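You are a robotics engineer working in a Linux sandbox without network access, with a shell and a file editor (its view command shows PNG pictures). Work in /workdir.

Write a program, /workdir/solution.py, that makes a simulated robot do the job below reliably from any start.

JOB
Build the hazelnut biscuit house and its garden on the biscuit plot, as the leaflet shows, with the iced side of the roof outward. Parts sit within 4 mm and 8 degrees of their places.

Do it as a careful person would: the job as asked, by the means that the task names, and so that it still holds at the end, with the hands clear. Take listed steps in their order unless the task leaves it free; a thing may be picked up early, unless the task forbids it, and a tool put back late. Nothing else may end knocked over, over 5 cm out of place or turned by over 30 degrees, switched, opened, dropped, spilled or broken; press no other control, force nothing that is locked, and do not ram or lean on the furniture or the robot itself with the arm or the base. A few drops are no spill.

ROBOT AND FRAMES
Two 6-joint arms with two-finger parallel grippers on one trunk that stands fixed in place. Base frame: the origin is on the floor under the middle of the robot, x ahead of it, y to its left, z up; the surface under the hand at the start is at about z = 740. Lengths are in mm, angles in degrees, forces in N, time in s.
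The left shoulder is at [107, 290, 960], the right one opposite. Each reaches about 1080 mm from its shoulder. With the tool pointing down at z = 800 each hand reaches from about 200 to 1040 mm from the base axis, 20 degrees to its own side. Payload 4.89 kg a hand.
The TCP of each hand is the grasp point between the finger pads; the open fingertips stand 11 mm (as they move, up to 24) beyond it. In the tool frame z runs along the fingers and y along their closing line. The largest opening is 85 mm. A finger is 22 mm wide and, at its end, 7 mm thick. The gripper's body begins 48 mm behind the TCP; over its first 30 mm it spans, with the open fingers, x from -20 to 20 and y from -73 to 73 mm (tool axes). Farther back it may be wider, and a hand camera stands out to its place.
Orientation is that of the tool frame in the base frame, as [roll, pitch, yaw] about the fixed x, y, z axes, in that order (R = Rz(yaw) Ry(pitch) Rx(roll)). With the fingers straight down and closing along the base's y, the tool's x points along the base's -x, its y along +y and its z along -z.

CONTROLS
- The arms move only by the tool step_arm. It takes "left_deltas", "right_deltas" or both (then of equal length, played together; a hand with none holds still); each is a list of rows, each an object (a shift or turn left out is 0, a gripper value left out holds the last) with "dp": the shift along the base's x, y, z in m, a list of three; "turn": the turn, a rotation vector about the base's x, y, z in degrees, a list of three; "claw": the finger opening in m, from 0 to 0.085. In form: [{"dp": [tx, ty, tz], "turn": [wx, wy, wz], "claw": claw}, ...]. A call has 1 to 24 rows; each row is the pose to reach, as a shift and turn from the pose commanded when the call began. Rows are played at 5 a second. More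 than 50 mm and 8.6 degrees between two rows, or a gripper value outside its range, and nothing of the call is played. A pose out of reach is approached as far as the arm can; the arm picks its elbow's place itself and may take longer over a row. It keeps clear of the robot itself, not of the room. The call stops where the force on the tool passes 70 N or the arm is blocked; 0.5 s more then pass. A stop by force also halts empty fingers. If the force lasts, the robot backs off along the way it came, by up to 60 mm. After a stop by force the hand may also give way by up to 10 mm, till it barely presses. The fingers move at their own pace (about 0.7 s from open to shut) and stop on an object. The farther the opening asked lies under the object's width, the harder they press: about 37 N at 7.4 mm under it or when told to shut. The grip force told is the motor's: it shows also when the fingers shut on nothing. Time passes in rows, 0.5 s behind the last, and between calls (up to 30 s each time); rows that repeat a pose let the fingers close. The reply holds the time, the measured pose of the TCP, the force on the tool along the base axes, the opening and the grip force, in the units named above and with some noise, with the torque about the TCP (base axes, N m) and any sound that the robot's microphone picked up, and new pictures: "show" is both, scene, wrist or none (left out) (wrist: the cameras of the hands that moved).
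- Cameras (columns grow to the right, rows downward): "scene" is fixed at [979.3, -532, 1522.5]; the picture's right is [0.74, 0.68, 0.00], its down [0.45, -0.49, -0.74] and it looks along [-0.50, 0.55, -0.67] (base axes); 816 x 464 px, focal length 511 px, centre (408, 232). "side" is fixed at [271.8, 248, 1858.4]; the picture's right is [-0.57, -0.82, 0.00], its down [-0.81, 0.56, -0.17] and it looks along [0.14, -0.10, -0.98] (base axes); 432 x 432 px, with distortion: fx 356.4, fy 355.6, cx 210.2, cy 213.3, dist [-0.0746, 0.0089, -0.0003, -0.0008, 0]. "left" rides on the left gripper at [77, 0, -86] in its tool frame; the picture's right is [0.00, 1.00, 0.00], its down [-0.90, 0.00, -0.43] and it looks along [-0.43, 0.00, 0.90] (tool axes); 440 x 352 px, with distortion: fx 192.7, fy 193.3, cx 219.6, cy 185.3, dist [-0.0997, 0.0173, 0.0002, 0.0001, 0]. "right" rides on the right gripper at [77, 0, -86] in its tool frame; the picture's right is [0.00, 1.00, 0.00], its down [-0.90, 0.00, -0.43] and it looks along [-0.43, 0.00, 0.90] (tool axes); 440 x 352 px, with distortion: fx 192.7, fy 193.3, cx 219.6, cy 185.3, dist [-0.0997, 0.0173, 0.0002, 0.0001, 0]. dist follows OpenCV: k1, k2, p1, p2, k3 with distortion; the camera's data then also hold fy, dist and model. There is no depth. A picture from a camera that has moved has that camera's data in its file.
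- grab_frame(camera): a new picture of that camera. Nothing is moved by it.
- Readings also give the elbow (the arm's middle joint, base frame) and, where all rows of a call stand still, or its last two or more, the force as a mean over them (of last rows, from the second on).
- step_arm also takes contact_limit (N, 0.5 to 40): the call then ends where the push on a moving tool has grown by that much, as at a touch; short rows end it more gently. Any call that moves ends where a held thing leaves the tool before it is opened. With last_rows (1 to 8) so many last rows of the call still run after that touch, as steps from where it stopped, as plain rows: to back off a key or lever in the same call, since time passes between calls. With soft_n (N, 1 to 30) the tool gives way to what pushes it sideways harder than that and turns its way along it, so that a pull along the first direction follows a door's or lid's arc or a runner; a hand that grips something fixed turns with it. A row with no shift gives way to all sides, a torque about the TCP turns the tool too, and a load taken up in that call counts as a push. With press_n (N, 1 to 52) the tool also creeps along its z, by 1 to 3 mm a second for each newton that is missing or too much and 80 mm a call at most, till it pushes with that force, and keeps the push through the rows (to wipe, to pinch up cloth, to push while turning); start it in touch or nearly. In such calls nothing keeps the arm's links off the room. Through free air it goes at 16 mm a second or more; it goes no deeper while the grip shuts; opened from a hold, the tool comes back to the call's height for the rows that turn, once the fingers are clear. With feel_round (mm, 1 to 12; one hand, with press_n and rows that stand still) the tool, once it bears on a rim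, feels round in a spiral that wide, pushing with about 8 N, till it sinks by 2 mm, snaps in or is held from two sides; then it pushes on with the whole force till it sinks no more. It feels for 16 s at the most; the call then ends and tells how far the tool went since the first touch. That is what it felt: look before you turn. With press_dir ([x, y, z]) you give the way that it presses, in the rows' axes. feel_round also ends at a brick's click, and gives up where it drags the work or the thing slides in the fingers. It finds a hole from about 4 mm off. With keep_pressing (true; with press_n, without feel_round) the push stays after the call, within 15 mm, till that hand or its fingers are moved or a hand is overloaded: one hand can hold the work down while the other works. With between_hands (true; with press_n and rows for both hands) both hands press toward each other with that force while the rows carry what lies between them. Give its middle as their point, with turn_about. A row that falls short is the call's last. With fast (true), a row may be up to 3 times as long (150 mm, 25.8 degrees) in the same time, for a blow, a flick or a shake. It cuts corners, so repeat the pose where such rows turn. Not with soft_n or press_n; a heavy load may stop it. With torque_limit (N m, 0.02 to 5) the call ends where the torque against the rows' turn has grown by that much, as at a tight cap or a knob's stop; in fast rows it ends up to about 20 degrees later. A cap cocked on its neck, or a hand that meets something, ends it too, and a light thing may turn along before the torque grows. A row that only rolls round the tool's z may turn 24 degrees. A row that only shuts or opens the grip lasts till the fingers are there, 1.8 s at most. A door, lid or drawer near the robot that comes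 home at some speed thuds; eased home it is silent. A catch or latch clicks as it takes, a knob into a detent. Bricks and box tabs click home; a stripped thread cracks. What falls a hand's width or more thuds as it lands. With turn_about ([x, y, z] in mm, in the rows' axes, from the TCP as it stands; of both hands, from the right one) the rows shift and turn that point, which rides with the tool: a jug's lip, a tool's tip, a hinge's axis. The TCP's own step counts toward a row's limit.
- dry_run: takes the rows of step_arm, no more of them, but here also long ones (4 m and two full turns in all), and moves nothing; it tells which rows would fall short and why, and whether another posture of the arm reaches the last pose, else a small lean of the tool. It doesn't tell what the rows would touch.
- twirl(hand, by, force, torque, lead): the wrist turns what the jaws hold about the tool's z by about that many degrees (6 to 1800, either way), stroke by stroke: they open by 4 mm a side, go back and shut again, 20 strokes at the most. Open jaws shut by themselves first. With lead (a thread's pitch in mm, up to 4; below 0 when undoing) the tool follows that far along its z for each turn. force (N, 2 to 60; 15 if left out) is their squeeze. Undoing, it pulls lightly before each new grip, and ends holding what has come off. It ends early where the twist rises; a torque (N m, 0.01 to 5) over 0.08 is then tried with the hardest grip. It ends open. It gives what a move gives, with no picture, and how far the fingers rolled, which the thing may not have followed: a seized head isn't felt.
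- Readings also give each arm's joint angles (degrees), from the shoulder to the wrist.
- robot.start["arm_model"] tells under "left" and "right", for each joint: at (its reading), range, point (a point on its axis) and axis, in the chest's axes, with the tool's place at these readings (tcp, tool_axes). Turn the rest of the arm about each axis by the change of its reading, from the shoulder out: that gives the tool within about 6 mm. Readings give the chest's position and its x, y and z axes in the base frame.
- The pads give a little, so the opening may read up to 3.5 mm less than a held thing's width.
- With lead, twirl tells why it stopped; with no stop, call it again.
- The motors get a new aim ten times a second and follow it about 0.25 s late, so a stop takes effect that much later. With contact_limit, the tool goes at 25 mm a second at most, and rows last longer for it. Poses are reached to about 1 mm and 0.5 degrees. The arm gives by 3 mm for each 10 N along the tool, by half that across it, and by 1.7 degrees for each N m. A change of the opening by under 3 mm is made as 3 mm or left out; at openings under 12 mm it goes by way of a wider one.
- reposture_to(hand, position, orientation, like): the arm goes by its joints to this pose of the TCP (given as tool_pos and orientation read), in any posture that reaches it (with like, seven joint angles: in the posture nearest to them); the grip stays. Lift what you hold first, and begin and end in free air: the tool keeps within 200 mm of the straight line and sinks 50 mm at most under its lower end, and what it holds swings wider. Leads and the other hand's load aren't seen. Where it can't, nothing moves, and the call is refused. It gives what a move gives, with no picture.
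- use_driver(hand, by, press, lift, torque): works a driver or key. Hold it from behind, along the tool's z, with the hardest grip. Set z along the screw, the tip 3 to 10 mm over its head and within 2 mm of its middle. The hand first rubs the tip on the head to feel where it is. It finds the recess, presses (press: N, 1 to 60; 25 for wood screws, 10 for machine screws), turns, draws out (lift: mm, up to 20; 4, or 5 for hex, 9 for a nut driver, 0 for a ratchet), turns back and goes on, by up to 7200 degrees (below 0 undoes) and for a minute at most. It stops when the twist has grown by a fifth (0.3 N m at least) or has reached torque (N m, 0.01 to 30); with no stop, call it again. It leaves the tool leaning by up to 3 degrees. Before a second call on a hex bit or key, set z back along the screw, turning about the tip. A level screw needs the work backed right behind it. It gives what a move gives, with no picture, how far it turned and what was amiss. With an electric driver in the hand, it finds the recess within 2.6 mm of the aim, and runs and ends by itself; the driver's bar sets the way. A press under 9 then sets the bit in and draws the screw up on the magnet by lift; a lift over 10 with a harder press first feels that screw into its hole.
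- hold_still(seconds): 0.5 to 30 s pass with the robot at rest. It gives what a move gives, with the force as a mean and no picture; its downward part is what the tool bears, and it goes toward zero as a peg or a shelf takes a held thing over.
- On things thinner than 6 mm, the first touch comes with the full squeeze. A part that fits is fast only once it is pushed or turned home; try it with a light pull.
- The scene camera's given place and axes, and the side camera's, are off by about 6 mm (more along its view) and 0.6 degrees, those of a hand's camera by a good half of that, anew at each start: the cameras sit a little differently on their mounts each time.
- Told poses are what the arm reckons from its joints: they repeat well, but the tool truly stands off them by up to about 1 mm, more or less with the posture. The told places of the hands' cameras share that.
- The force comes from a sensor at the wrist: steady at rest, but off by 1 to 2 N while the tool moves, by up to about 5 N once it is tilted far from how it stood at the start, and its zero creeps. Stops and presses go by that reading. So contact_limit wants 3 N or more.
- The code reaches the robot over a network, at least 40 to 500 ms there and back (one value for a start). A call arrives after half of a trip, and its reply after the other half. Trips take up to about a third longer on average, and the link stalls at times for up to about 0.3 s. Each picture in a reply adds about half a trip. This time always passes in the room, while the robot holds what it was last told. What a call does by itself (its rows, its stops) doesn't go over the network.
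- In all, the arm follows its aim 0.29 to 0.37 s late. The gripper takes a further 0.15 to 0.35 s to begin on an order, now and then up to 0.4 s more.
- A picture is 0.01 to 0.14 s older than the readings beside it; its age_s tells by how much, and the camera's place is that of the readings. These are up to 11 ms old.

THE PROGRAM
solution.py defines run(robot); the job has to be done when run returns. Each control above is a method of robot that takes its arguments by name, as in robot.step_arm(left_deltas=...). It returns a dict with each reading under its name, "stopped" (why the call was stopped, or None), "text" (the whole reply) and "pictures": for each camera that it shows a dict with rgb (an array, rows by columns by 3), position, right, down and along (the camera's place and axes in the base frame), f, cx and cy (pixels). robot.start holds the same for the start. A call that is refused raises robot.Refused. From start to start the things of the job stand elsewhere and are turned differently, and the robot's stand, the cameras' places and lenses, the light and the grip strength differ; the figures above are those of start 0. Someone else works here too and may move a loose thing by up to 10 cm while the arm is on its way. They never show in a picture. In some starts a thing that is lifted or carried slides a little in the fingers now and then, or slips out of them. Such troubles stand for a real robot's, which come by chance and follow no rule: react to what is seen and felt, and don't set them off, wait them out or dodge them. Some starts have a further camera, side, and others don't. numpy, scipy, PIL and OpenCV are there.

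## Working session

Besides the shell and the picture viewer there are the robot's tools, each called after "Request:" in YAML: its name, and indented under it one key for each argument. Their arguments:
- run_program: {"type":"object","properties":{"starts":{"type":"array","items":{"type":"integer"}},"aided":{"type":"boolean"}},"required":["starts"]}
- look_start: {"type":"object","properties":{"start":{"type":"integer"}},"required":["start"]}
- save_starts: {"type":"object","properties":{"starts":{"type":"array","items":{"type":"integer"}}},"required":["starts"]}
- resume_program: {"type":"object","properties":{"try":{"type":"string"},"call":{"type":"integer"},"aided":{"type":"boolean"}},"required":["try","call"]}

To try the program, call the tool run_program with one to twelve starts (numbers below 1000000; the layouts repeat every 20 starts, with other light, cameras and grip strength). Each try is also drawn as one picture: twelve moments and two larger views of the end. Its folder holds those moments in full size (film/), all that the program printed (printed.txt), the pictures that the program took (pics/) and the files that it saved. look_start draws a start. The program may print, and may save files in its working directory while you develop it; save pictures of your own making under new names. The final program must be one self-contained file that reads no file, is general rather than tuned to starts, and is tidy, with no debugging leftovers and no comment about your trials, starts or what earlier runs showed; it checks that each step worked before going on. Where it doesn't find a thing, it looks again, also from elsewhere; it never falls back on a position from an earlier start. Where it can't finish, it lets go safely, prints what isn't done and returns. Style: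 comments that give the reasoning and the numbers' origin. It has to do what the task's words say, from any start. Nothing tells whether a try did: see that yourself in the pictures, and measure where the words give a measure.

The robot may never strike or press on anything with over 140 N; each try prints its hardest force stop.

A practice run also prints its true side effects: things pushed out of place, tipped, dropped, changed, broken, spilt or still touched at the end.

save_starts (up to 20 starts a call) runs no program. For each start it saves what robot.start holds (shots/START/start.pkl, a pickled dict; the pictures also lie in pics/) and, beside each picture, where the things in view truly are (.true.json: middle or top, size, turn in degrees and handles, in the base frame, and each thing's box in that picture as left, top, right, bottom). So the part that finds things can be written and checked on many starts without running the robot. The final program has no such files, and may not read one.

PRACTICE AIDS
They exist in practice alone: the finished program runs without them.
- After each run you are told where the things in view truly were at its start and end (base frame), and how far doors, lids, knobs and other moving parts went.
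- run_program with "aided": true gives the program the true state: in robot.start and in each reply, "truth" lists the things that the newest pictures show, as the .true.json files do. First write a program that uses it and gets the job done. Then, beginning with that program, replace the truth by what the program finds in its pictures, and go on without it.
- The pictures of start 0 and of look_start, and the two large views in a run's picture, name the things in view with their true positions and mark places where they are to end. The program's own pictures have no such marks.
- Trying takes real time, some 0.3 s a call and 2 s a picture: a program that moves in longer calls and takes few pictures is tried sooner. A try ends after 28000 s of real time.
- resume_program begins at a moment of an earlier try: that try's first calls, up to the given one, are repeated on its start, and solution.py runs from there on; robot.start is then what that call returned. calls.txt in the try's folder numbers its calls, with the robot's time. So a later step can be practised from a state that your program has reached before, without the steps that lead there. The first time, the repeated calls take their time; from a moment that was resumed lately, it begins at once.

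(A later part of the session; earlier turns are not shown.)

Request:
run_program:
  starts: [235,234,200,202,203,204,206,207,210,216,217,218]

```text
start 235: the program ran to its end; ended at 861 s after 539 calls; force stops 0; side effects: none; picture: runs/041_start235/film.png
truly, at the start (base frame, mm): biscuit plot middle [487.0, -57.0, 750.0], turned -93.0 degrees; biscuit wall middle [385.0, -404.0, 785.0], turned -75.0 degrees; window gable middle [632.0, -340.0, 808.0], turned -75.0 degrees; roof panel middle [533.0, -366.0, 796.0], turned 81.0 degrees; fir tree foot middle [575.0, 285.0, 775.0], turned -90.0 degrees; fir tree crown middle [626.0, 285.0, 786.0], turned -90.0 degrees; gate post middle [422.0, 315.0, 776.0], turned -90.0 degrees; biscuit wall middle [434.0, -391.0, 785.0], turned -75.0 degrees; doorway gable middle [582.0, -353.0, 808.0], turned -75.0 degrees; roof panel middle [484.0, -378.0, 796.0], turned 81.0 degrees; fir tree foot middle [575.0, 185.0, 775.0], turned -90.0 degrees; fir tree crown middle [626.0, 185.0, 786.0], turned -90.0 degrees; gate post middle [371.0, 315.0, 776.0], turned -90.0 degrees; biscuit fence middle [524.0, 285.0, 768.0], turned -90.0 degrees; biscuit fence middle [524.0, 185.0, 768.0], turned -90.0 degrees; biscuit fence middle [473.0, 285.0, 768.0], turned -90.0 degrees
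truly, at the end (base frame, mm): biscuit plot middle [487.0, -57.0, 750.0], turned -93.0 degrees; biscuit wall middle [504.0, -10.0, 788.0], turned -3.0 degrees; window gable middle [548.0, -59.0, 820.0], turned -93.0 degrees; roof panel middle [501.0, -95.0, 847.0], turned 87.0 degrees; fir tree foot middle [553.0, 52.0, 779.0], turned -93.0 degrees; fir tree crown middle [553.0, 53.0, 798.0], turned -3.0 degrees; gate post middle [386.0, -78.0, 778.0], turned -138.0 degrees; biscuit wall middle [500.0, -105.0, 788.0], turned -3.0 degrees; doorway gable middle [456.0, -54.0, 820.0], turned -93.0 degrees; roof panel middle [503.0, -18.0, 847.0], turned -93.0 degrees; fir tree foot middle [541.0, -172.0, 779.0], turned -93.0 degrees; fir tree crown middle [541.0, -173.0, 798.0], turned -3.0 degrees; gate post middle [389.0, -27.0, 778.0], turned -138.0 degrees; biscuit fence middle [392.0, 33.0, 771.0], turned -93.0 degrees; biscuit fence middle [384.0, -138.0, 771.0], turned -93.0 degrees; biscuit fence middle [459.0, 77.0, 771.0], turned -3.0 degrees
The house and its garden are built.

start 234: the program ran to its end; ended at 856 s after 511 calls; force stops 0; side effects: none; picture: runs/041_start234/film.png
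truly, at the start (base frame, mm): biscuit plot middle [548.0, 77.0, 750.0], turned -93.0 degrees; biscuit wall middle [430.0, -212.0, 785.0], turned -89.0 degrees; window gable middle [685.0, -208.0, 808.0], turned -89.0 degrees; roof panel middle [583.0, -210.0, 796.0], turned 68.0 degrees; fir tree foot middle [625.0, 431.0, 775.0], turned -89.0 degrees; fir tree crown middle [676.0, 431.0, 786.0], turned -89.0 degrees; gate post middle [472.0, 459.0, 776.0], turned -89.0 degrees; biscuit wall middle [481.0, -211.0, 785.0], turned -89.0 degrees; doorway gable middle [634.0, -209.0, 808.0], turned -89.0 degrees; roof panel middle [532.0, -210.0, 796.0], turned 68.0 degrees; fir tree foot middle [627.0, 331.0, 775.0], turned -89.0 degrees; fir tree crown middle [678.0, 331.0, 786.0], turned -89.0 degrees; gate post middle [421.0, 458.0, 776.0], turned -89.0 degrees; biscuit fence middle [574.0, 430.0, 768.0], turned -89.0 degrees; biscuit fence middle [576.0, 330.0, 768.0], turned -89.0 degrees; biscuit fence middle [523.0, 429.0, 768.0], turned -89.0 degrees
truly, at the end (base frame, mm): biscuit plot middle [548.0, 77.0, 750.0], turned -93.0 degrees; biscuit wall middle [565.0, 124.0, 788.0], turned -3.0 degrees; window gable middle [609.0, 75.0, 820.0], turned -93.0 degrees; roof panel middle [564.0, 116.0, 847.0], turned -93.0 degrees; fir tree foot middle [614.0, 185.0, 779.0], turned -93.0 degrees; fir tree crown middle [614.0, 185.0, 798.0], turned -3.0 degrees; gate post middle [450.0, 108.0, 778.0], turned -93.0 degrees; biscuit wall middle [560.0, 29.0, 788.0], turned -3.0 degrees; doorway gable middle [517.0, 80.0, 820.0], turned -93.0 degrees; roof panel middle [560.0, 39.0, 847.0], turned 87.0 degrees; fir tree foot middle [602.0, -39.0, 779.0], turned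 -93.0 degrees; fir tree crown middle [602.0, -39.0, 798.0], turned -3.0 degrees; gate post middle [446.0, 56.0, 778.0], turned -93.0 degrees; biscuit fence middle [453.0, 167.0, 771.0], turned -93.0 degrees; biscuit fence middle [444.0, -3.0, 771.0], turned -93.0 degrees; biscuit fence middle [521.0, 211.0, 771.0], turned -3.0 degrees
The house and its garden are built.

start 200: the program ran to its end; ended at 1449 s after 685 calls; force stops 0; side effects: none; picture: runs/041_start200/film.png
truly, at the start (base frame, mm): biscuit plot middle [512.0, -42.0, 750.0], turned 179.0 degrees; biscuit wall middle [382.0, -300.0, 785.0], turned -87.0 degrees; window gable middle [637.0, -285.0, 808.0], turned -87.0 degrees; roof panel middle [535.0, -291.0, 796.0], turned 70.0 degrees; fir tree foot middle [578.0, 338.0, 775.0], turned -91.0 degrees; fir tree crown middle [629.0, 336.0, 786.0], turned -91.0 degrees; gate post middle [426.0, 371.0, 776.0], turned -91.0 degrees; biscuit wall middle [433.0, -297.0, 785.0], turned -87.0 degrees; doorway gable middle [586.0, -288.0, 808.0], turned -87.0 degrees; roof panel middle [484.0, -294.0, 796.0], turned 70.0 degrees; fir tree foot middle [576.0, 238.0, 775.0], turned -91.0 degrees; fir tree crown middle [627.0, 236.0, 786.0], turned -91.0 degrees; gate post middle [375.0, 373.0, 776.0], turned -91.0 degrees; biscuit fence middle [527.0, 339.0, 768.0], turned -91.0 degrees; biscuit fence middle [525.0, 239.0, 768.0], turned -91.0 degrees; biscuit fence middle [476.0, 340.0, 768.0], turned -91.0 degrees
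truly, at the end (base frame, mm): biscuit plot middle [512.0, -42.0, 750.0], turned 179.0 degrees; biscuit wall middle [560.0, -57.0, 788.0], turned -91.0 degrees; window gable middle [512.0, -102.0, 820.0], turned -1.0 degrees; roof panel middle [552.0, -57.0, 847.0], turned 179.0 degrees; fir tree foot middle [623.0, -104.0, 779.0], turned 179.0 degrees; fir tree crown middle [398.0, -100.0, 798.0], turned -91.0 degrees; gate post middle [539.0, 58.0, 778.0], turned -91.0 degrees; biscuit wall middle [464.0, -55.0, 788.0], turned -91.0 degrees; doorway gable middle [514.0, -10.0, 820.0], turned -1.0 degrees; roof panel middle [475.0, -56.0, 847.0], turned -1.0 degrees; fir tree foot middle [399.0, -100.0, 779.0], turned 179.0 degrees; fir tree crown middle [623.0, -104.0, 798.0], turned -91.0 degrees; gate post middle [487.0, 59.0, 778.0], turned -91.0 degrees; biscuit fence middle [645.0, -9.0, 771.0], turned 89.0 degrees; biscuit fence middle [599.0, 56.0, 771.0], turned 179.0 degrees; biscuit fence middle [380.0, -4.0, 771.0], turned -91.0 degrees
The house and its garden are built.

start 202: the program ran to its end; ended at 1071 s after 516 calls; force stops 0; side effects: none; picture: runs/041_start202/film.png
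truly, at the start (base frame, mm): biscuit plot middle [635.0, -74.0, 750.0], turned 90.0 degrees; biscuit wall middle [469.0, -351.0, 785.0], turned -89.0 degrees; window gable middle [724.0, -347.0, 808.0], turned -89.0 degrees; roof panel middle [622.0, -348.0, 796.0], turned 68.0 degrees; fir tree foot middle [675.0, 285.0, 775.0], turned -90.0 degrees; fir tree crown middle [726.0, 285.0, 786.0], turned -90.0 degrees; gate post middle [522.0, 315.0, 776.0], turned -90.0 degrees; biscuit wall middle [520.0, -350.0, 785.0], turned -89.0 degrees; doorway gable middle [673.0, -347.0, 808.0], turned -89.0 degrees; roof panel middle [571.0, -349.0, 796.0], turned 68.0 degrees; fir tree foot middle [675.0, 185.0, 775.0], turned -90.0 degrees; fir tree crown middle [726.0, 185.0, 786.0], turned -90.0 degrees; gate post middle [471.0, 315.0, 776.0], turned -90.0 degrees; biscuit fence middle [624.0, 285.0, 768.0], turned -90.0 degrees; biscuit fence middle [624.0, 185.0, 768.0], turned -90.0 degrees; biscuit fence middle [573.0, 285.0, 768.0], turned -90.0 degrees
truly, at the end (base frame, mm): biscuit plot middle [635.0, -74.0, 750.0], turned 90.0 degrees; biscuit wall middle [620.0, -122.0, 788.0], turned 0.0 degrees; window gable middle [573.0, -75.0, 820.0], turned -90.0 degrees; roof panel middle [619.0, -113.0, 847.0], turned 90.0 degrees; fir tree foot middle [574.0, -185.0, 779.0], turned -90.0 degrees; fir tree crown middle [574.0, -185.0, 798.0], turned -180.0 degrees; gate post middle [735.0, -100.0, 778.0], turned -90.0 degrees; biscuit wall middle [620.0, -26.0, 788.0], turned 0.0 degrees; doorway gable middle [666.0, -75.0, 820.0], turned -90.0 degrees; roof panel middle [620.0, -36.0, 847.0], turned -90.0 degrees; fir tree foot middle [575.0, 39.0, 779.0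], turned -90.0 degrees; fir tree crown middle [574.0, 39.0, 798.0], turned 0.0 degrees; gate post middle [735.0, -48.0, 778.0], turned -91.0 degrees; biscuit fence middle [669.0, -206.0, 771.0], turned 0.0 degrees; biscuit fence middle [670.0, 58.0, 771.0], turned 0.0 degrees; biscuit fence middle [735.0, 10.0, 771.0], turned -90.0 degrees
The house and its garden are built.

start 203: the program ran to its end; ended at 971 s after 528 calls; force stops 0; side effects: none; picture: runs/041_start203/film.png
truly, at the start (base frame, mm): biscuit plot middle [515.0, -68.0, 750.0], turned -97.0 degrees; biscuit wall middle [370.0, -409.0, 785.0], turned -82.0 degrees; window gable middle [623.0, -375.0, 808.0], turned -82.0 degrees; roof panel middle [521.0, -389.0, 796.0], turned 74.0 degrees; fir tree foot middle [575.0, 285.0, 775.0], turned -90.0 degrees; fir tree crown middle [626.0, 285.0, 786.0], turned -90.0 degrees; gate post middle [422.0, 315.0, 776.0], turned -90.0 degrees; biscuit wall middle [420.0, -402.0, 785.0], turned -82.0 degrees; doorway gable middle [572.0, -382.0, 808.0], turned -82.0 degrees; roof panel middle [471.0, -395.0, 796.0], turned 74.0 degrees; fir tree foot middle [575.0, 185.0, 775.0], turned -90.0 degrees; fir tree crown middle [626.0, 185.0, 786.0], turned -90.0 degrees; gate post middle [371.0, 315.0, 776.0], turned -90.0 degrees; biscuit fence middle [524.0, 285.0, 768.0], turned -90.0 degrees; biscuit fence middle [524.0, 185.0, 768.0], turned -90.0 degrees; biscuit fence middle [473.0, 285.0, 768.0], turned -90.0 degrees
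truly, at the end (base frame, mm): biscuit plot middle [515.0, -68.0, 750.0], turned -97.0 degrees; biscuit wall middle [537.0, -22.0, 788.0], turned -7.0 degrees; window gable middle [576.0, -75.0, 820.0], turned -97.0 degrees; roof panel middle [536.0, -31.0, 847.0], turned -97.0 degrees; fir tree foot middle [588.0, 36.0, 779.0], turned -97.0 degrees; fir tree crown middle [588.0, 36.0, 798.0], turned -7.0 degrees; gate post middle [419.0, -30.0, 778.0], turned -142.0 degrees; biscuit wall middle [524.0, -118.0, 788.0], turned -7.0 degrees; doorway gable middle [485.0, -63.0, 820.0], turned -97.0 degrees; roof panel middle [526.0, -107.0, 847.0], turned 83.0 degrees; fir tree foot middle [560.0, -186.0, 779.0], turned -97.0 degrees; fir tree crown middle [561.0, -187.0, 798.0], turned -8.0 degrees; gate post middle [413.0, -81.0, 778.0], turned -142.0 degrees; biscuit fence middle [497.0, 67.0, 771.0], turned -7.0 degrees; biscuit fence middle [405.0, -139.0, 771.0], turned -98.0 degrees; biscuit fence middle [463.0, -194.0, 771.0], turned 172.0 degrees
The house and its garden are built.

start 204: the program ran to its end; ended at 2638 s after 1593 calls; force stops 0; side effects: none; picture: runs/041_start204/film.png
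truly, at the start (base frame, mm): biscuit plot middle [536.0, -92.0, 750.0], turned -175.0 degrees; biscuit wall middle [380.0, -381.0, 785.0], turned -81.0 degrees; window gable middle [632.0, -342.0, 808.0], turned -81.0 degrees; roof panel middle [532.0, -358.0, 796.0], turned 76.0 degrees; fir tree foot middle [580.0, 286.0, 775.0], turned -92.0 degrees; fir tree crown middle [631.0, 284.0, 786.0], turned -92.0 degrees; gate post middle [429.0, 321.0, 776.0], turned -92.0 degrees; biscuit wall middle [431.0, -373.0, 785.0], turned -81.0 degrees; doorway gable middle [582.0, -350.0, 808.0], turned -81.0 degrees; roof panel middle [481.0, -365.0, 796.0], turned 76.0 degrees; fir tree foot middle [577.0, 186.0, 775.0], turned -92.0 degrees; fir tree crown middle [628.0, 184.0, 786.0], turned -92.0 degrees; gate post middle [378.0, 323.0, 776.0], turned -92.0 degrees; biscuit fence middle [529.0, 288.0, 768.0], turned -92.0 degrees; biscuit fence middle [526.0, 188.0, 768.0], turned -92.0 degrees; biscuit fence middle [478.0, 289.0, 768.0], turned -92.0 degrees
truly, at the end (base frame, mm): biscuit plot middle [536.0, -92.0, 750.0], turned -175.0 degrees; biscuit wall middle [585.0, -104.0, 788.0], turned -85.0 degrees; window gable middle [542.0, -153.0, 820.0], turned 4.0 degrees; roof panel middle [576.0, -105.0, 846.0], turned -175.0 degrees; fir tree foot middle [604.0, 355.0, 753.0], turned -9.0 degrees; fir tree crown middle [638.0, 285.0, 786.0], turned -91.0 degrees; gate post middle [435.0, 319.0, 776.0], turned -91.0 degrees; biscuit wall middle [489.0, -111.0, 788.0], turned -85.0 degrees; doorway gable middle [534.0, -61.0, 820.0], turned 4.0 degrees; roof panel middle [500.0, -110.0, 847.0], turned 5.0 degrees; fir tree foot middle [653.0, -143.0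, 779.0], turned 5.0 degrees; fir tree crown middle [637.0, 185.0, 786.0], turned -91.0 degrees; gate post middle [384.0, 319.0, 776.0], turned -91.0 degrees; biscuit fence middle [537.0, 287.0, 768.0], turned -91.0 degrees; biscuit fence middle [535.0, 187.0, 768.0], turned -91.0 degrees; biscuit fence middle [486.0, 288.0, 768.0], turned -91.0 degrees
Not done: right fir foot, left fir crown, right fir crown, left side fence, right side fence, left front fence, right front fence, left gate post, right gate post.

start 206: the program ran to its end; ended at 1478 s after 871 calls; force stops 0; side effects: none; picture: runs/041_start206/film.png
truly, at the start (base frame, mm): biscuit plot middle [497.0, 46.0, 750.0], turned -11.0 degrees; biscuit wall middle [371.0, -248.0, 785.0], turned -86.0 degrees; window gable middle [625.0, -231.0, 808.0], turned -86.0 degrees; roof panel middle [524.0, -238.0, 796.0], turned 71.0 degrees; fir tree foot middle [583.0, 387.0, 775.0], turned -94.0 degrees; fir tree crown middle [634.0, 383.0, 786.0], turned -94.0 degrees; gate post middle [432.0, 428.0, 776.0], turned -94.0 degrees; biscuit wall middle [422.0, -245.0, 785.0], turned -86.0 degrees; doorway gable middle [574.0, -234.0, 808.0], turned -86.0 degrees; roof panel middle [473.0, -241.0, 796.0], turned 71.0 degrees; fir tree foot middle [575.0, 287.0, 775.0], turned -94.0 degrees; fir tree crown middle [626.0, 283.0, 786.0], turned -94.0 degrees; gate post middle [382.0, 432.0, 776.0], turned -94.0 degrees; biscuit fence middle [532.0, 391.0, 768.0], turned -94.0 degrees; biscuit fence middle [525.0, 291.0, 768.0], turned -94.0 degrees; biscuit fence middle [481.0, 394.0, 768.0], turned -94.0 degrees
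truly, at the end (base frame, mm): biscuit plot middle [497.0, 46.0, 750.0], turned -11.0 degrees; biscuit wall middle [452.0, 70.0, 788.0], turned -101.0 degrees; window gable middle [507.0, 106.0, 820.0], turned -11.0 degrees; roof panel middle [537.0, 55.0, 847.0], turned 169.0 degrees; fir tree foot middle [398.0, 127.0, 779.0], turned -10.0 degrees; fir tree crown middle [397.0, 127.0, 798.0], turned -100.0 degrees; gate post middle [453.0, -47.0, 778.0], turned -109.0 degrees; biscuit wall middle [547.0, 52.0, 788.0], turned -101.0 degrees; doorway gable middle [491.0, 16.0, 820.0], turned -11.0 degrees; roof panel middle [461.0, 69.0, 847.0], turned -10.0 degrees; fir tree foot middle [618.0, 84.0, 779.0], turned -10.0 degrees; fir tree crown middle [617.0, 84.0, 798.0], turned -100.0 degrees; gate post middle [504.0, -57.0, 778.0], turned -91.0 degrees; biscuit fence middle [620.0, -13.0, 771.0], turned -100.0 degrees; biscuit fence middle [561.0, -67.0, 771.0], turned -10.0 degrees; biscuit fence middle [361.0, 37.0, 771.0], turned -100.0 degrees
The house and its garden are built.

start 207: the program ran to its end; ended at 1021 s after 611 calls; force stops 0; side effects: none; picture: runs/041_start207/film.png
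truly, at the start (base frame, mm): biscuit plot middle [518.0, -85.0, 750.0], turned -15.0 degrees; biscuit wall middle [380.0, -462.0, 785.0], turned -72.0 degrees; window gable middle [622.0, -383.0, 808.0], turned -72.0 degrees; roof panel middle [525.0, -415.0, 796.0], turned 85.0 degrees; fir tree foot middle [575.0, 285.0, 775.0], turned -90.0 degrees; fir tree crown middle [626.0, 285.0, 786.0], turned -90.0 degrees; gate post middle [422.0, 315.0, 776.0], turned -90.0 degrees; biscuit wall middle [428.0, -446.0, 785.0], turned -72.0 degrees; doorway gable middle [574.0, -399.0, 808.0], turned -72.0 degrees; roof panel middle [477.0, -430.0, 796.0], turned 85.0 degrees; fir tree foot middle [575.0, 185.0, 775.0], turned -90.0 degrees; fir tree crown middle [626.0, 185.0, 786.0], turned -90.0 degrees; gate post middle [371.0, 315.0, 776.0], turned -90.0 degrees; biscuit fence middle [524.0, 285.0, 768.0], turned -90.0 degrees; biscuit fence middle [524.0, 185.0, 768.0], turned -90.0 degrees; biscuit fence middle [473.0, 285.0, 768.0], turned -90.0 degrees
truly, at the end (base frame, mm): biscuit plot middle [518.0, -85.0, 750.0], turned -15.0 degrees; biscuit wall middle [475.0, -58.0, 788.0], turned -105.0 degrees; window gable middle [533.0, -26.0, 820.0], turned -15.0 degrees; roof panel middle [484.0, -60.0, 846.0], turned -15.0 degrees; fir tree foot middle [426.0, 3.0, 779.0], turned -15.0 degrees; fir tree crown middle [425.0, 3.0, 798.0], turned -105.0 degrees; gate post middle [467.0, -174.0, 778.0], turned -106.0 degrees; biscuit wall middle [568.0, -83.0, 788.0], turned -105.0 degrees; doorway gable middle [508.0, -114.0, 820.0], turned -15.0 degrees; roof panel middle [558.0, -80.0, 847.0], turned 165.0 degrees; fir tree foot middle [642.0, -56.0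, 779.0], turned -15.0 degrees; fir tree crown middle [642.0, -57.0, 798.0], turned -105.0 degrees; gate post middle [517.0, -188.0, 778.0], turned -105.0 degrees; biscuit fence middle [637.0, -154.0, 771.0], turned -105.0 degrees; biscuit fence middle [575.0, -204.0, 771.0], turned -15.0 degrees; biscuit fence middle [382.0, -84.0, 771.0], turned -105.0 degrees
The house and its garden are built.

start 210: the program ran to its end; ended at 901 s after 517 calls; force stops 0; side effects: none; picture: runs/041_start210/film.png
truly, at the start (base frame, mm): biscuit plot middle [481.0, -22.0, 750.0], turned -91.0 degrees; biscuit wall middle [371.0, -328.0, 785.0], turned -87.0 degrees; window gable middle [626.0, -316.0, 808.0], turned -87.0 degrees; roof panel middle [524.0, -321.0, 796.0], turned 70.0 degrees; fir tree foot middle [575.0, 335.0, 775.0], turned -90.0 degrees; fir tree crown middle [626.0, 335.0, 786.0], turned -90.0 degrees; gate post middle [422.0, 365.0, 776.0], turned -90.0 degrees; biscuit wall middle [422.0, -326.0, 785.0], turned -87.0 degrees; doorway gable middle [575.0, -319.0, 808.0], turned -87.0 degrees; roof panel middle [473.0, -323.0, 796.0], turned 70.0 degrees; fir tree foot middle [575.0, 235.0, 775.0], turned -90.0 degrees; fir tree crown middle [626.0, 235.0, 786.0], turned -90.0 degrees; gate post middle [371.0, 365.0, 776.0], turned -90.0 degrees; biscuit fence middle [524.0, 335.0, 768.0], turned -90.0 degrees; biscuit fence middle [524.0, 235.0, 768.0], turned -90.0 degrees; biscuit fence middle [473.0, 335.0, 768.0], turned -90.0 degrees
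truly, at the end (base frame, mm): biscuit plot middle [481.0, -22.0, 750.0], turned -91.0 degrees; biscuit wall middle [496.0, 25.0, 788.0], turned -1.0 degrees; window gable middle [542.0, -23.0, 820.0], turned -91.0 degrees; roof panel middle [494.0, -60.0, 847.0], turned 89.0 degrees; fir tree foot middle [543.0, 89.0, 778.0], turned -91.0 degrees; fir tree crown middle [543.0, 89.0, 798.0], turned 0.0 degrees; gate post middle [381.0, 5.0, 778.0], turned -136.0 degrees; biscuit wall middle [495.0, -71.0, 788.0], turned -1.0 degrees; doorway gable middle [449.0, -21.0, 820.0], turned -91.0 degrees; roof panel middle [497.0, 17.0, 847.0], turned -91.0 degrees; fir tree foot middle [539.0, -135.0, 778.0], turned -91.0 degrees; fir tree crown middle [539.0, -134.0, 798.0], turned -1.0 degrees; gate post middle [380.0, -47.0, 778.0], turned -136.0 degrees; biscuit fence middle [383.0, 64.0, 771.0], turned -91.0 degrees; biscuit fence middle [379.0, -106.0, 771.0], turned -91.0 degrees; biscuit fence middle [449.0, 111.0, 771.0], turned -1.0 degrees
The house and its garden are built.

start 216: the program ran to its end; ended at 1057 s after 585 calls; force stops 0; side effects: none; picture: runs/041_start216/film.png
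truly, at the start (base frame, mm): biscuit plot middle [613.0, 38.0, 750.0], turned -86.0 degrees; biscuit wall middle [421.0, -248.0, 785.0], turned -90.0 degrees; window gable middle [676.0, -248.0, 808.0], turned -90.0 degrees; roof panel middle [574.0, -248.0, 796.0], turned 67.0 degrees; fir tree foot middle [625.0, 386.0, 775.0], turned -90.0 degrees; fir tree crown middle [676.0, 386.0, 786.0], turned -90.0 degrees; gate post middle [472.0, 415.0, 776.0], turned -90.0 degrees; biscuit wall middle [472.0, -248.0, 785.0], turned -90.0 degrees; doorway gable middle [625.0, -248.0, 808.0], turned -90.0 degrees; roof panel middle [523.0, -248.0, 796.0], turned 67.0 degrees; fir tree foot middle [626.0, 286.0, 775.0], turned -90.0 degrees; fir tree crown middle [677.0, 286.0, 786.0], turned -90.0 degrees; gate post middle [421.0, 415.0, 776.0], turned -90.0 degrees; biscuit fence middle [574.0, 386.0, 768.0], turned -90.0 degrees; biscuit fence middle [575.0, 286.0, 768.0], turned -90.0 degrees; biscuit fence middle [523.0, 385.0, 768.0], turned -90.0 degrees
truly, at the end (base frame, mm): biscuit plot middle [613.0, 38.0, 750.0], turned -86.0 degrees; biscuit wall middle [625.0, 88.0, 788.0], turned -175.0 degrees; window gable middle [675.0, 44.0, 820.0], turned -85.0 degrees; roof panel middle [626.0, 79.0, 847.0], turned -85.0 degrees; fir tree foot middle [665.0, 154.0, 779.0], turned -86.0 degrees; fir tree crown middle [665.0, 154.0, 798.0], turned -176.0 degrees; gate post middle [511.0, 56.0, 778.0], turned -176.0 degrees; biscuit wall middle [632.0, -8.0, 788.0], turned -175.0 degrees; doorway gable middle [583.0, 37.0, 820.0], turned -85.0 degrees; roof panel middle [631.0, 2.0, 847.0], turned 95.0 degrees; fir tree foot middle [682.0, -69.0, 779.0],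 turned -86.0 degrees; fir tree crown middle [681.0, -69.0, 798.0], turned -176.0 degrees; gate post middle [516.0, 5.0, 778.0], turned -176.0 degrees; biscuit fence middle [569.0, 167.0, 771.0], turned -176.0 degrees; biscuit fence middle [588.0, -97.0, 771.0], turned -176.0 degrees; biscuit fence middle [508.0, 116.0, 771.0], turned -86.0 degrees
The house and its garden are built.

start 217: the program ran to its end; ended at 857 s after 536 calls; force stops 0; side effects: none; picture: runs/041_start217/film.png
truly, at the start (base frame, mm): biscuit plot middle [589.0, 93.0, 750.0], turned -89.0 degrees; biscuit wall middle [474.0, -192.0, 785.0], turned -92.0 degrees; window gable middle [728.0, -199.0, 808.0], turned -92.0 degrees; roof panel middle [626.0, -196.0, 796.0], turned 65.0 degrees; fir tree foot middle [675.0, 435.0, 775.0], turned -90.0 degrees; fir tree crown middle [726.0, 435.0, 786.0], turned -90.0 degrees; gate post middle [522.0, 465.0, 776.0], turned -90.0 degrees; biscuit wall middle [525.0, -193.0, 785.0], turned -92.0 degrees; doorway gable middle [677.0, -197.0, 808.0], turned -92.0 degrees; roof panel middle [575.0, -195.0, 796.0], turned 65.0 degrees; fir tree foot middle [675.0, 335.0, 775.0], turned -90.0 degrees; fir tree crown middle [726.0, 335.0, 786.0], turned -90.0 degrees; gate post middle [471.0, 465.0, 776.0], turned -90.0 degrees; biscuit fence middle [624.0, 435.0, 768.0], turned -90.0 degrees; biscuit fence middle [624.0, 335.0, 768.0], turned -90.0 degrees; biscuit fence middle [573.0, 435.0, 768.0], turned -90.0 degrees
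truly, at the end (base frame, mm): biscuit plot middle [589.0, 93.0, 750.0], turned -89.0 degrees; biscuit wall middle [602.0, 142.0, 788.0], turned -179.0 degrees; window gable middle [649.0, 95.0, 820.0], turned -89.0 degrees; roof panel middle [601.0, 133.0, 847.0], turned -89.0 degrees; fir tree foot middle [645.0, 206.0, 779.0], turned -88.0 degrees; fir tree crown middle [645.0, 206.0, 798.0], turned -179.0 degrees; gate post middle [489.0, 64.0, 778.0], turned -89.0 degrees; biscuit wall middle [604.0, 46.0, 788.0], turned -179.0 degrees; doorway gable middle [557.0, 93.0, 820.0], turned -88.0 degrees; roof panel middle [605.0, 56.0, 847.0], turned 91.0 degrees; fir tree foot middle [652.0, -17.0, 779.0], turned -89.0 degrees; fir tree crown middle [651.0, -18.0, 798.0], turned -179.0 degrees; gate post middle [488.0, 116.0, 778.0], turned -88.0 degrees; biscuit fence middle [487.0, 175.0, 771.0], turned -89.0 degrees; biscuit fence middle [491.0, 5.0, 771.0], turned -89.0 degrees; biscuit fence middle [551.0, 224.0, 771.0], turned -179.0 degrees
The house and its garden are built.

start 218: the program ran to its end; ended at 1522 s after 911 calls; force stops 0; side effects: none; picture: runs/041_start218/film.png
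truly, at the start (base frame, mm): biscuit plot middle [489.0, 23.0, 750.0], turned 88.0 degrees; biscuit wall middle [432.0, -260.0, 785.0], turned -91.0 degrees; window gable middle [687.0, -262.0, 808.0], turned -91.0 degrees; roof panel middle [585.0, -261.0, 796.0], turned 66.0 degrees; fir tree foot middle [625.0, 385.0, 775.0], turned -90.0 degrees; fir tree crown middle [676.0, 385.0, 786.0], turned -90.0 degrees; gate post middle [472.0, 415.0, 776.0], turned -90.0 degrees; biscuit wall middle [483.0, -261.0, 785.0], turned -91.0 degrees; doorway gable middle [636.0, -262.0, 808.0], turned -91.0 degrees; roof panel middle [534.0, -261.0, 796.0], turned 66.0 degrees; fir tree foot middle [625.0, 285.0, 775.0], turned -90.0 degrees; fir tree crown middle [676.0, 285.0, 786.0], turned -90.0 degrees; gate post middle [421.0, 415.0, 776.0], turned -90.0 degrees; biscuit fence middle [574.0, 385.0, 768.0], turned -90.0 degrees; biscuit fence middle [574.0, 285.0, 768.0], turned -90.0 degrees; biscuit fence middle [523.0, 385.0, 768.0], turned -90.0 degrees
truly, at the end (base frame, mm): biscuit plot middle [489.0, 23.0, 750.0], turned 88.0 degrees; biscuit wall middle [472.0, -25.0, 788.0], turned -2.0 degrees; window gable middle [428.0, 24.0, 820.0], turned -92.0 degrees; roof panel middle [474.0, 60.0, 846.0], turned -92.0 degrees; fir tree foot middle [425.0, -87.0, 779.0], turned -92.0 degrees; fir tree crown middle [425.0, -87.0, 798.0], turned 178.0 degrees; gate post middle [589.0, -6.0, 778.0], turned -92.0 degrees; biscuit wall middle [475.0, 71.0, 788.0], turned -2.0 degrees; doorway gable middle [520.0, 21.0, 820.0], turned -92.0 degrees; roof panel middle [472.0, -16.0, 847.0], turned 88.0 degrees; fir tree foot middle [432.0, 136.0, 779.0], turned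 -92.0 degrees; fir tree crown middle [431.0, 136.0, 798.0], turned -1.0 degrees; gate post middle [590.0, 46.0, 778.0], turned 115.0 degrees; biscuit fence middle [586.0, -65.0, 771.0], turned -92.0 degrees; biscuit fence middle [592.0, 105.0, 771.0], turned -92.0 degrees; biscuit fence middle [520.0, -110.0, 771.0], turned -2.0 degrees
The house and its garden are built.
```

```bash
cd /workdir/dev; ls; python notes.py 041_start204
```

```text
AB1.pkl
all.py
b1.py
b2.py
b3.py
b4.py
ba.py
bs.py
c1.py
c2.py
c3.py
c4.py
cal.py
ch.py
ck.py
col.pkl
cs.py
cs0.out
cs1.out
door3.pkl
dv.py
e1.py
e2.py
e3.py
e4.py
e5.py
e6.py
e7.py
ex_grip.py
ex_move.py
ex_resume.py
extra.py
fc.py
fg.py
fs.py
fs1.out
fs2.out
fsum.py
fv.py
gal.py
gal2.py
gal3.py
geo.py
gr.py
gr2.py
ho.py
lay.py
leaf.py
lg.sh
lib.py
m1.pkl
mk.sh
mm.pkl
mont.py
notes.py
o1.txt
o2.txt
ortho.py
parts
parts_bak_036
pf.py
pp.py
q1.pkl
rect.py
rs.py
show.py
sm.py
sub.py
t.py
t1.py
t10.py
t2.py
t3.py
t4.py
t5.py
t6.py
t7.py
t8.out
t8.py
t8a.out
t8b.out
t9.py
t_ch.py
why.py
wrap.py
041_start204
68 left wall:
119 right wall:
159 doorway gable:
215 window gable:
254 door:
300 left roof panel:
349 right roof panel:
386 ridge roll:
421 chimney:
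466 left fir foot: SLIP NF F84(z753 y0.9) R0 GONE NF+ F166(z773 y0.1) R0 NOHOLD as it lies NF+ F256(z773 y0.1) may not lie as it was seen F263(z754 y0.9) R0 NOHOLD as it lies NF+ F320(z774 y0.1) R0 NOHOLD as it lies NF F356(z775 y0.1)
2141 right fir foot: R0 rack has been moved R0 GONE NF++ Giving up after repeated tries right fir , left fir , right fir , left side , right side , left front , right front , left gate , right gate
```

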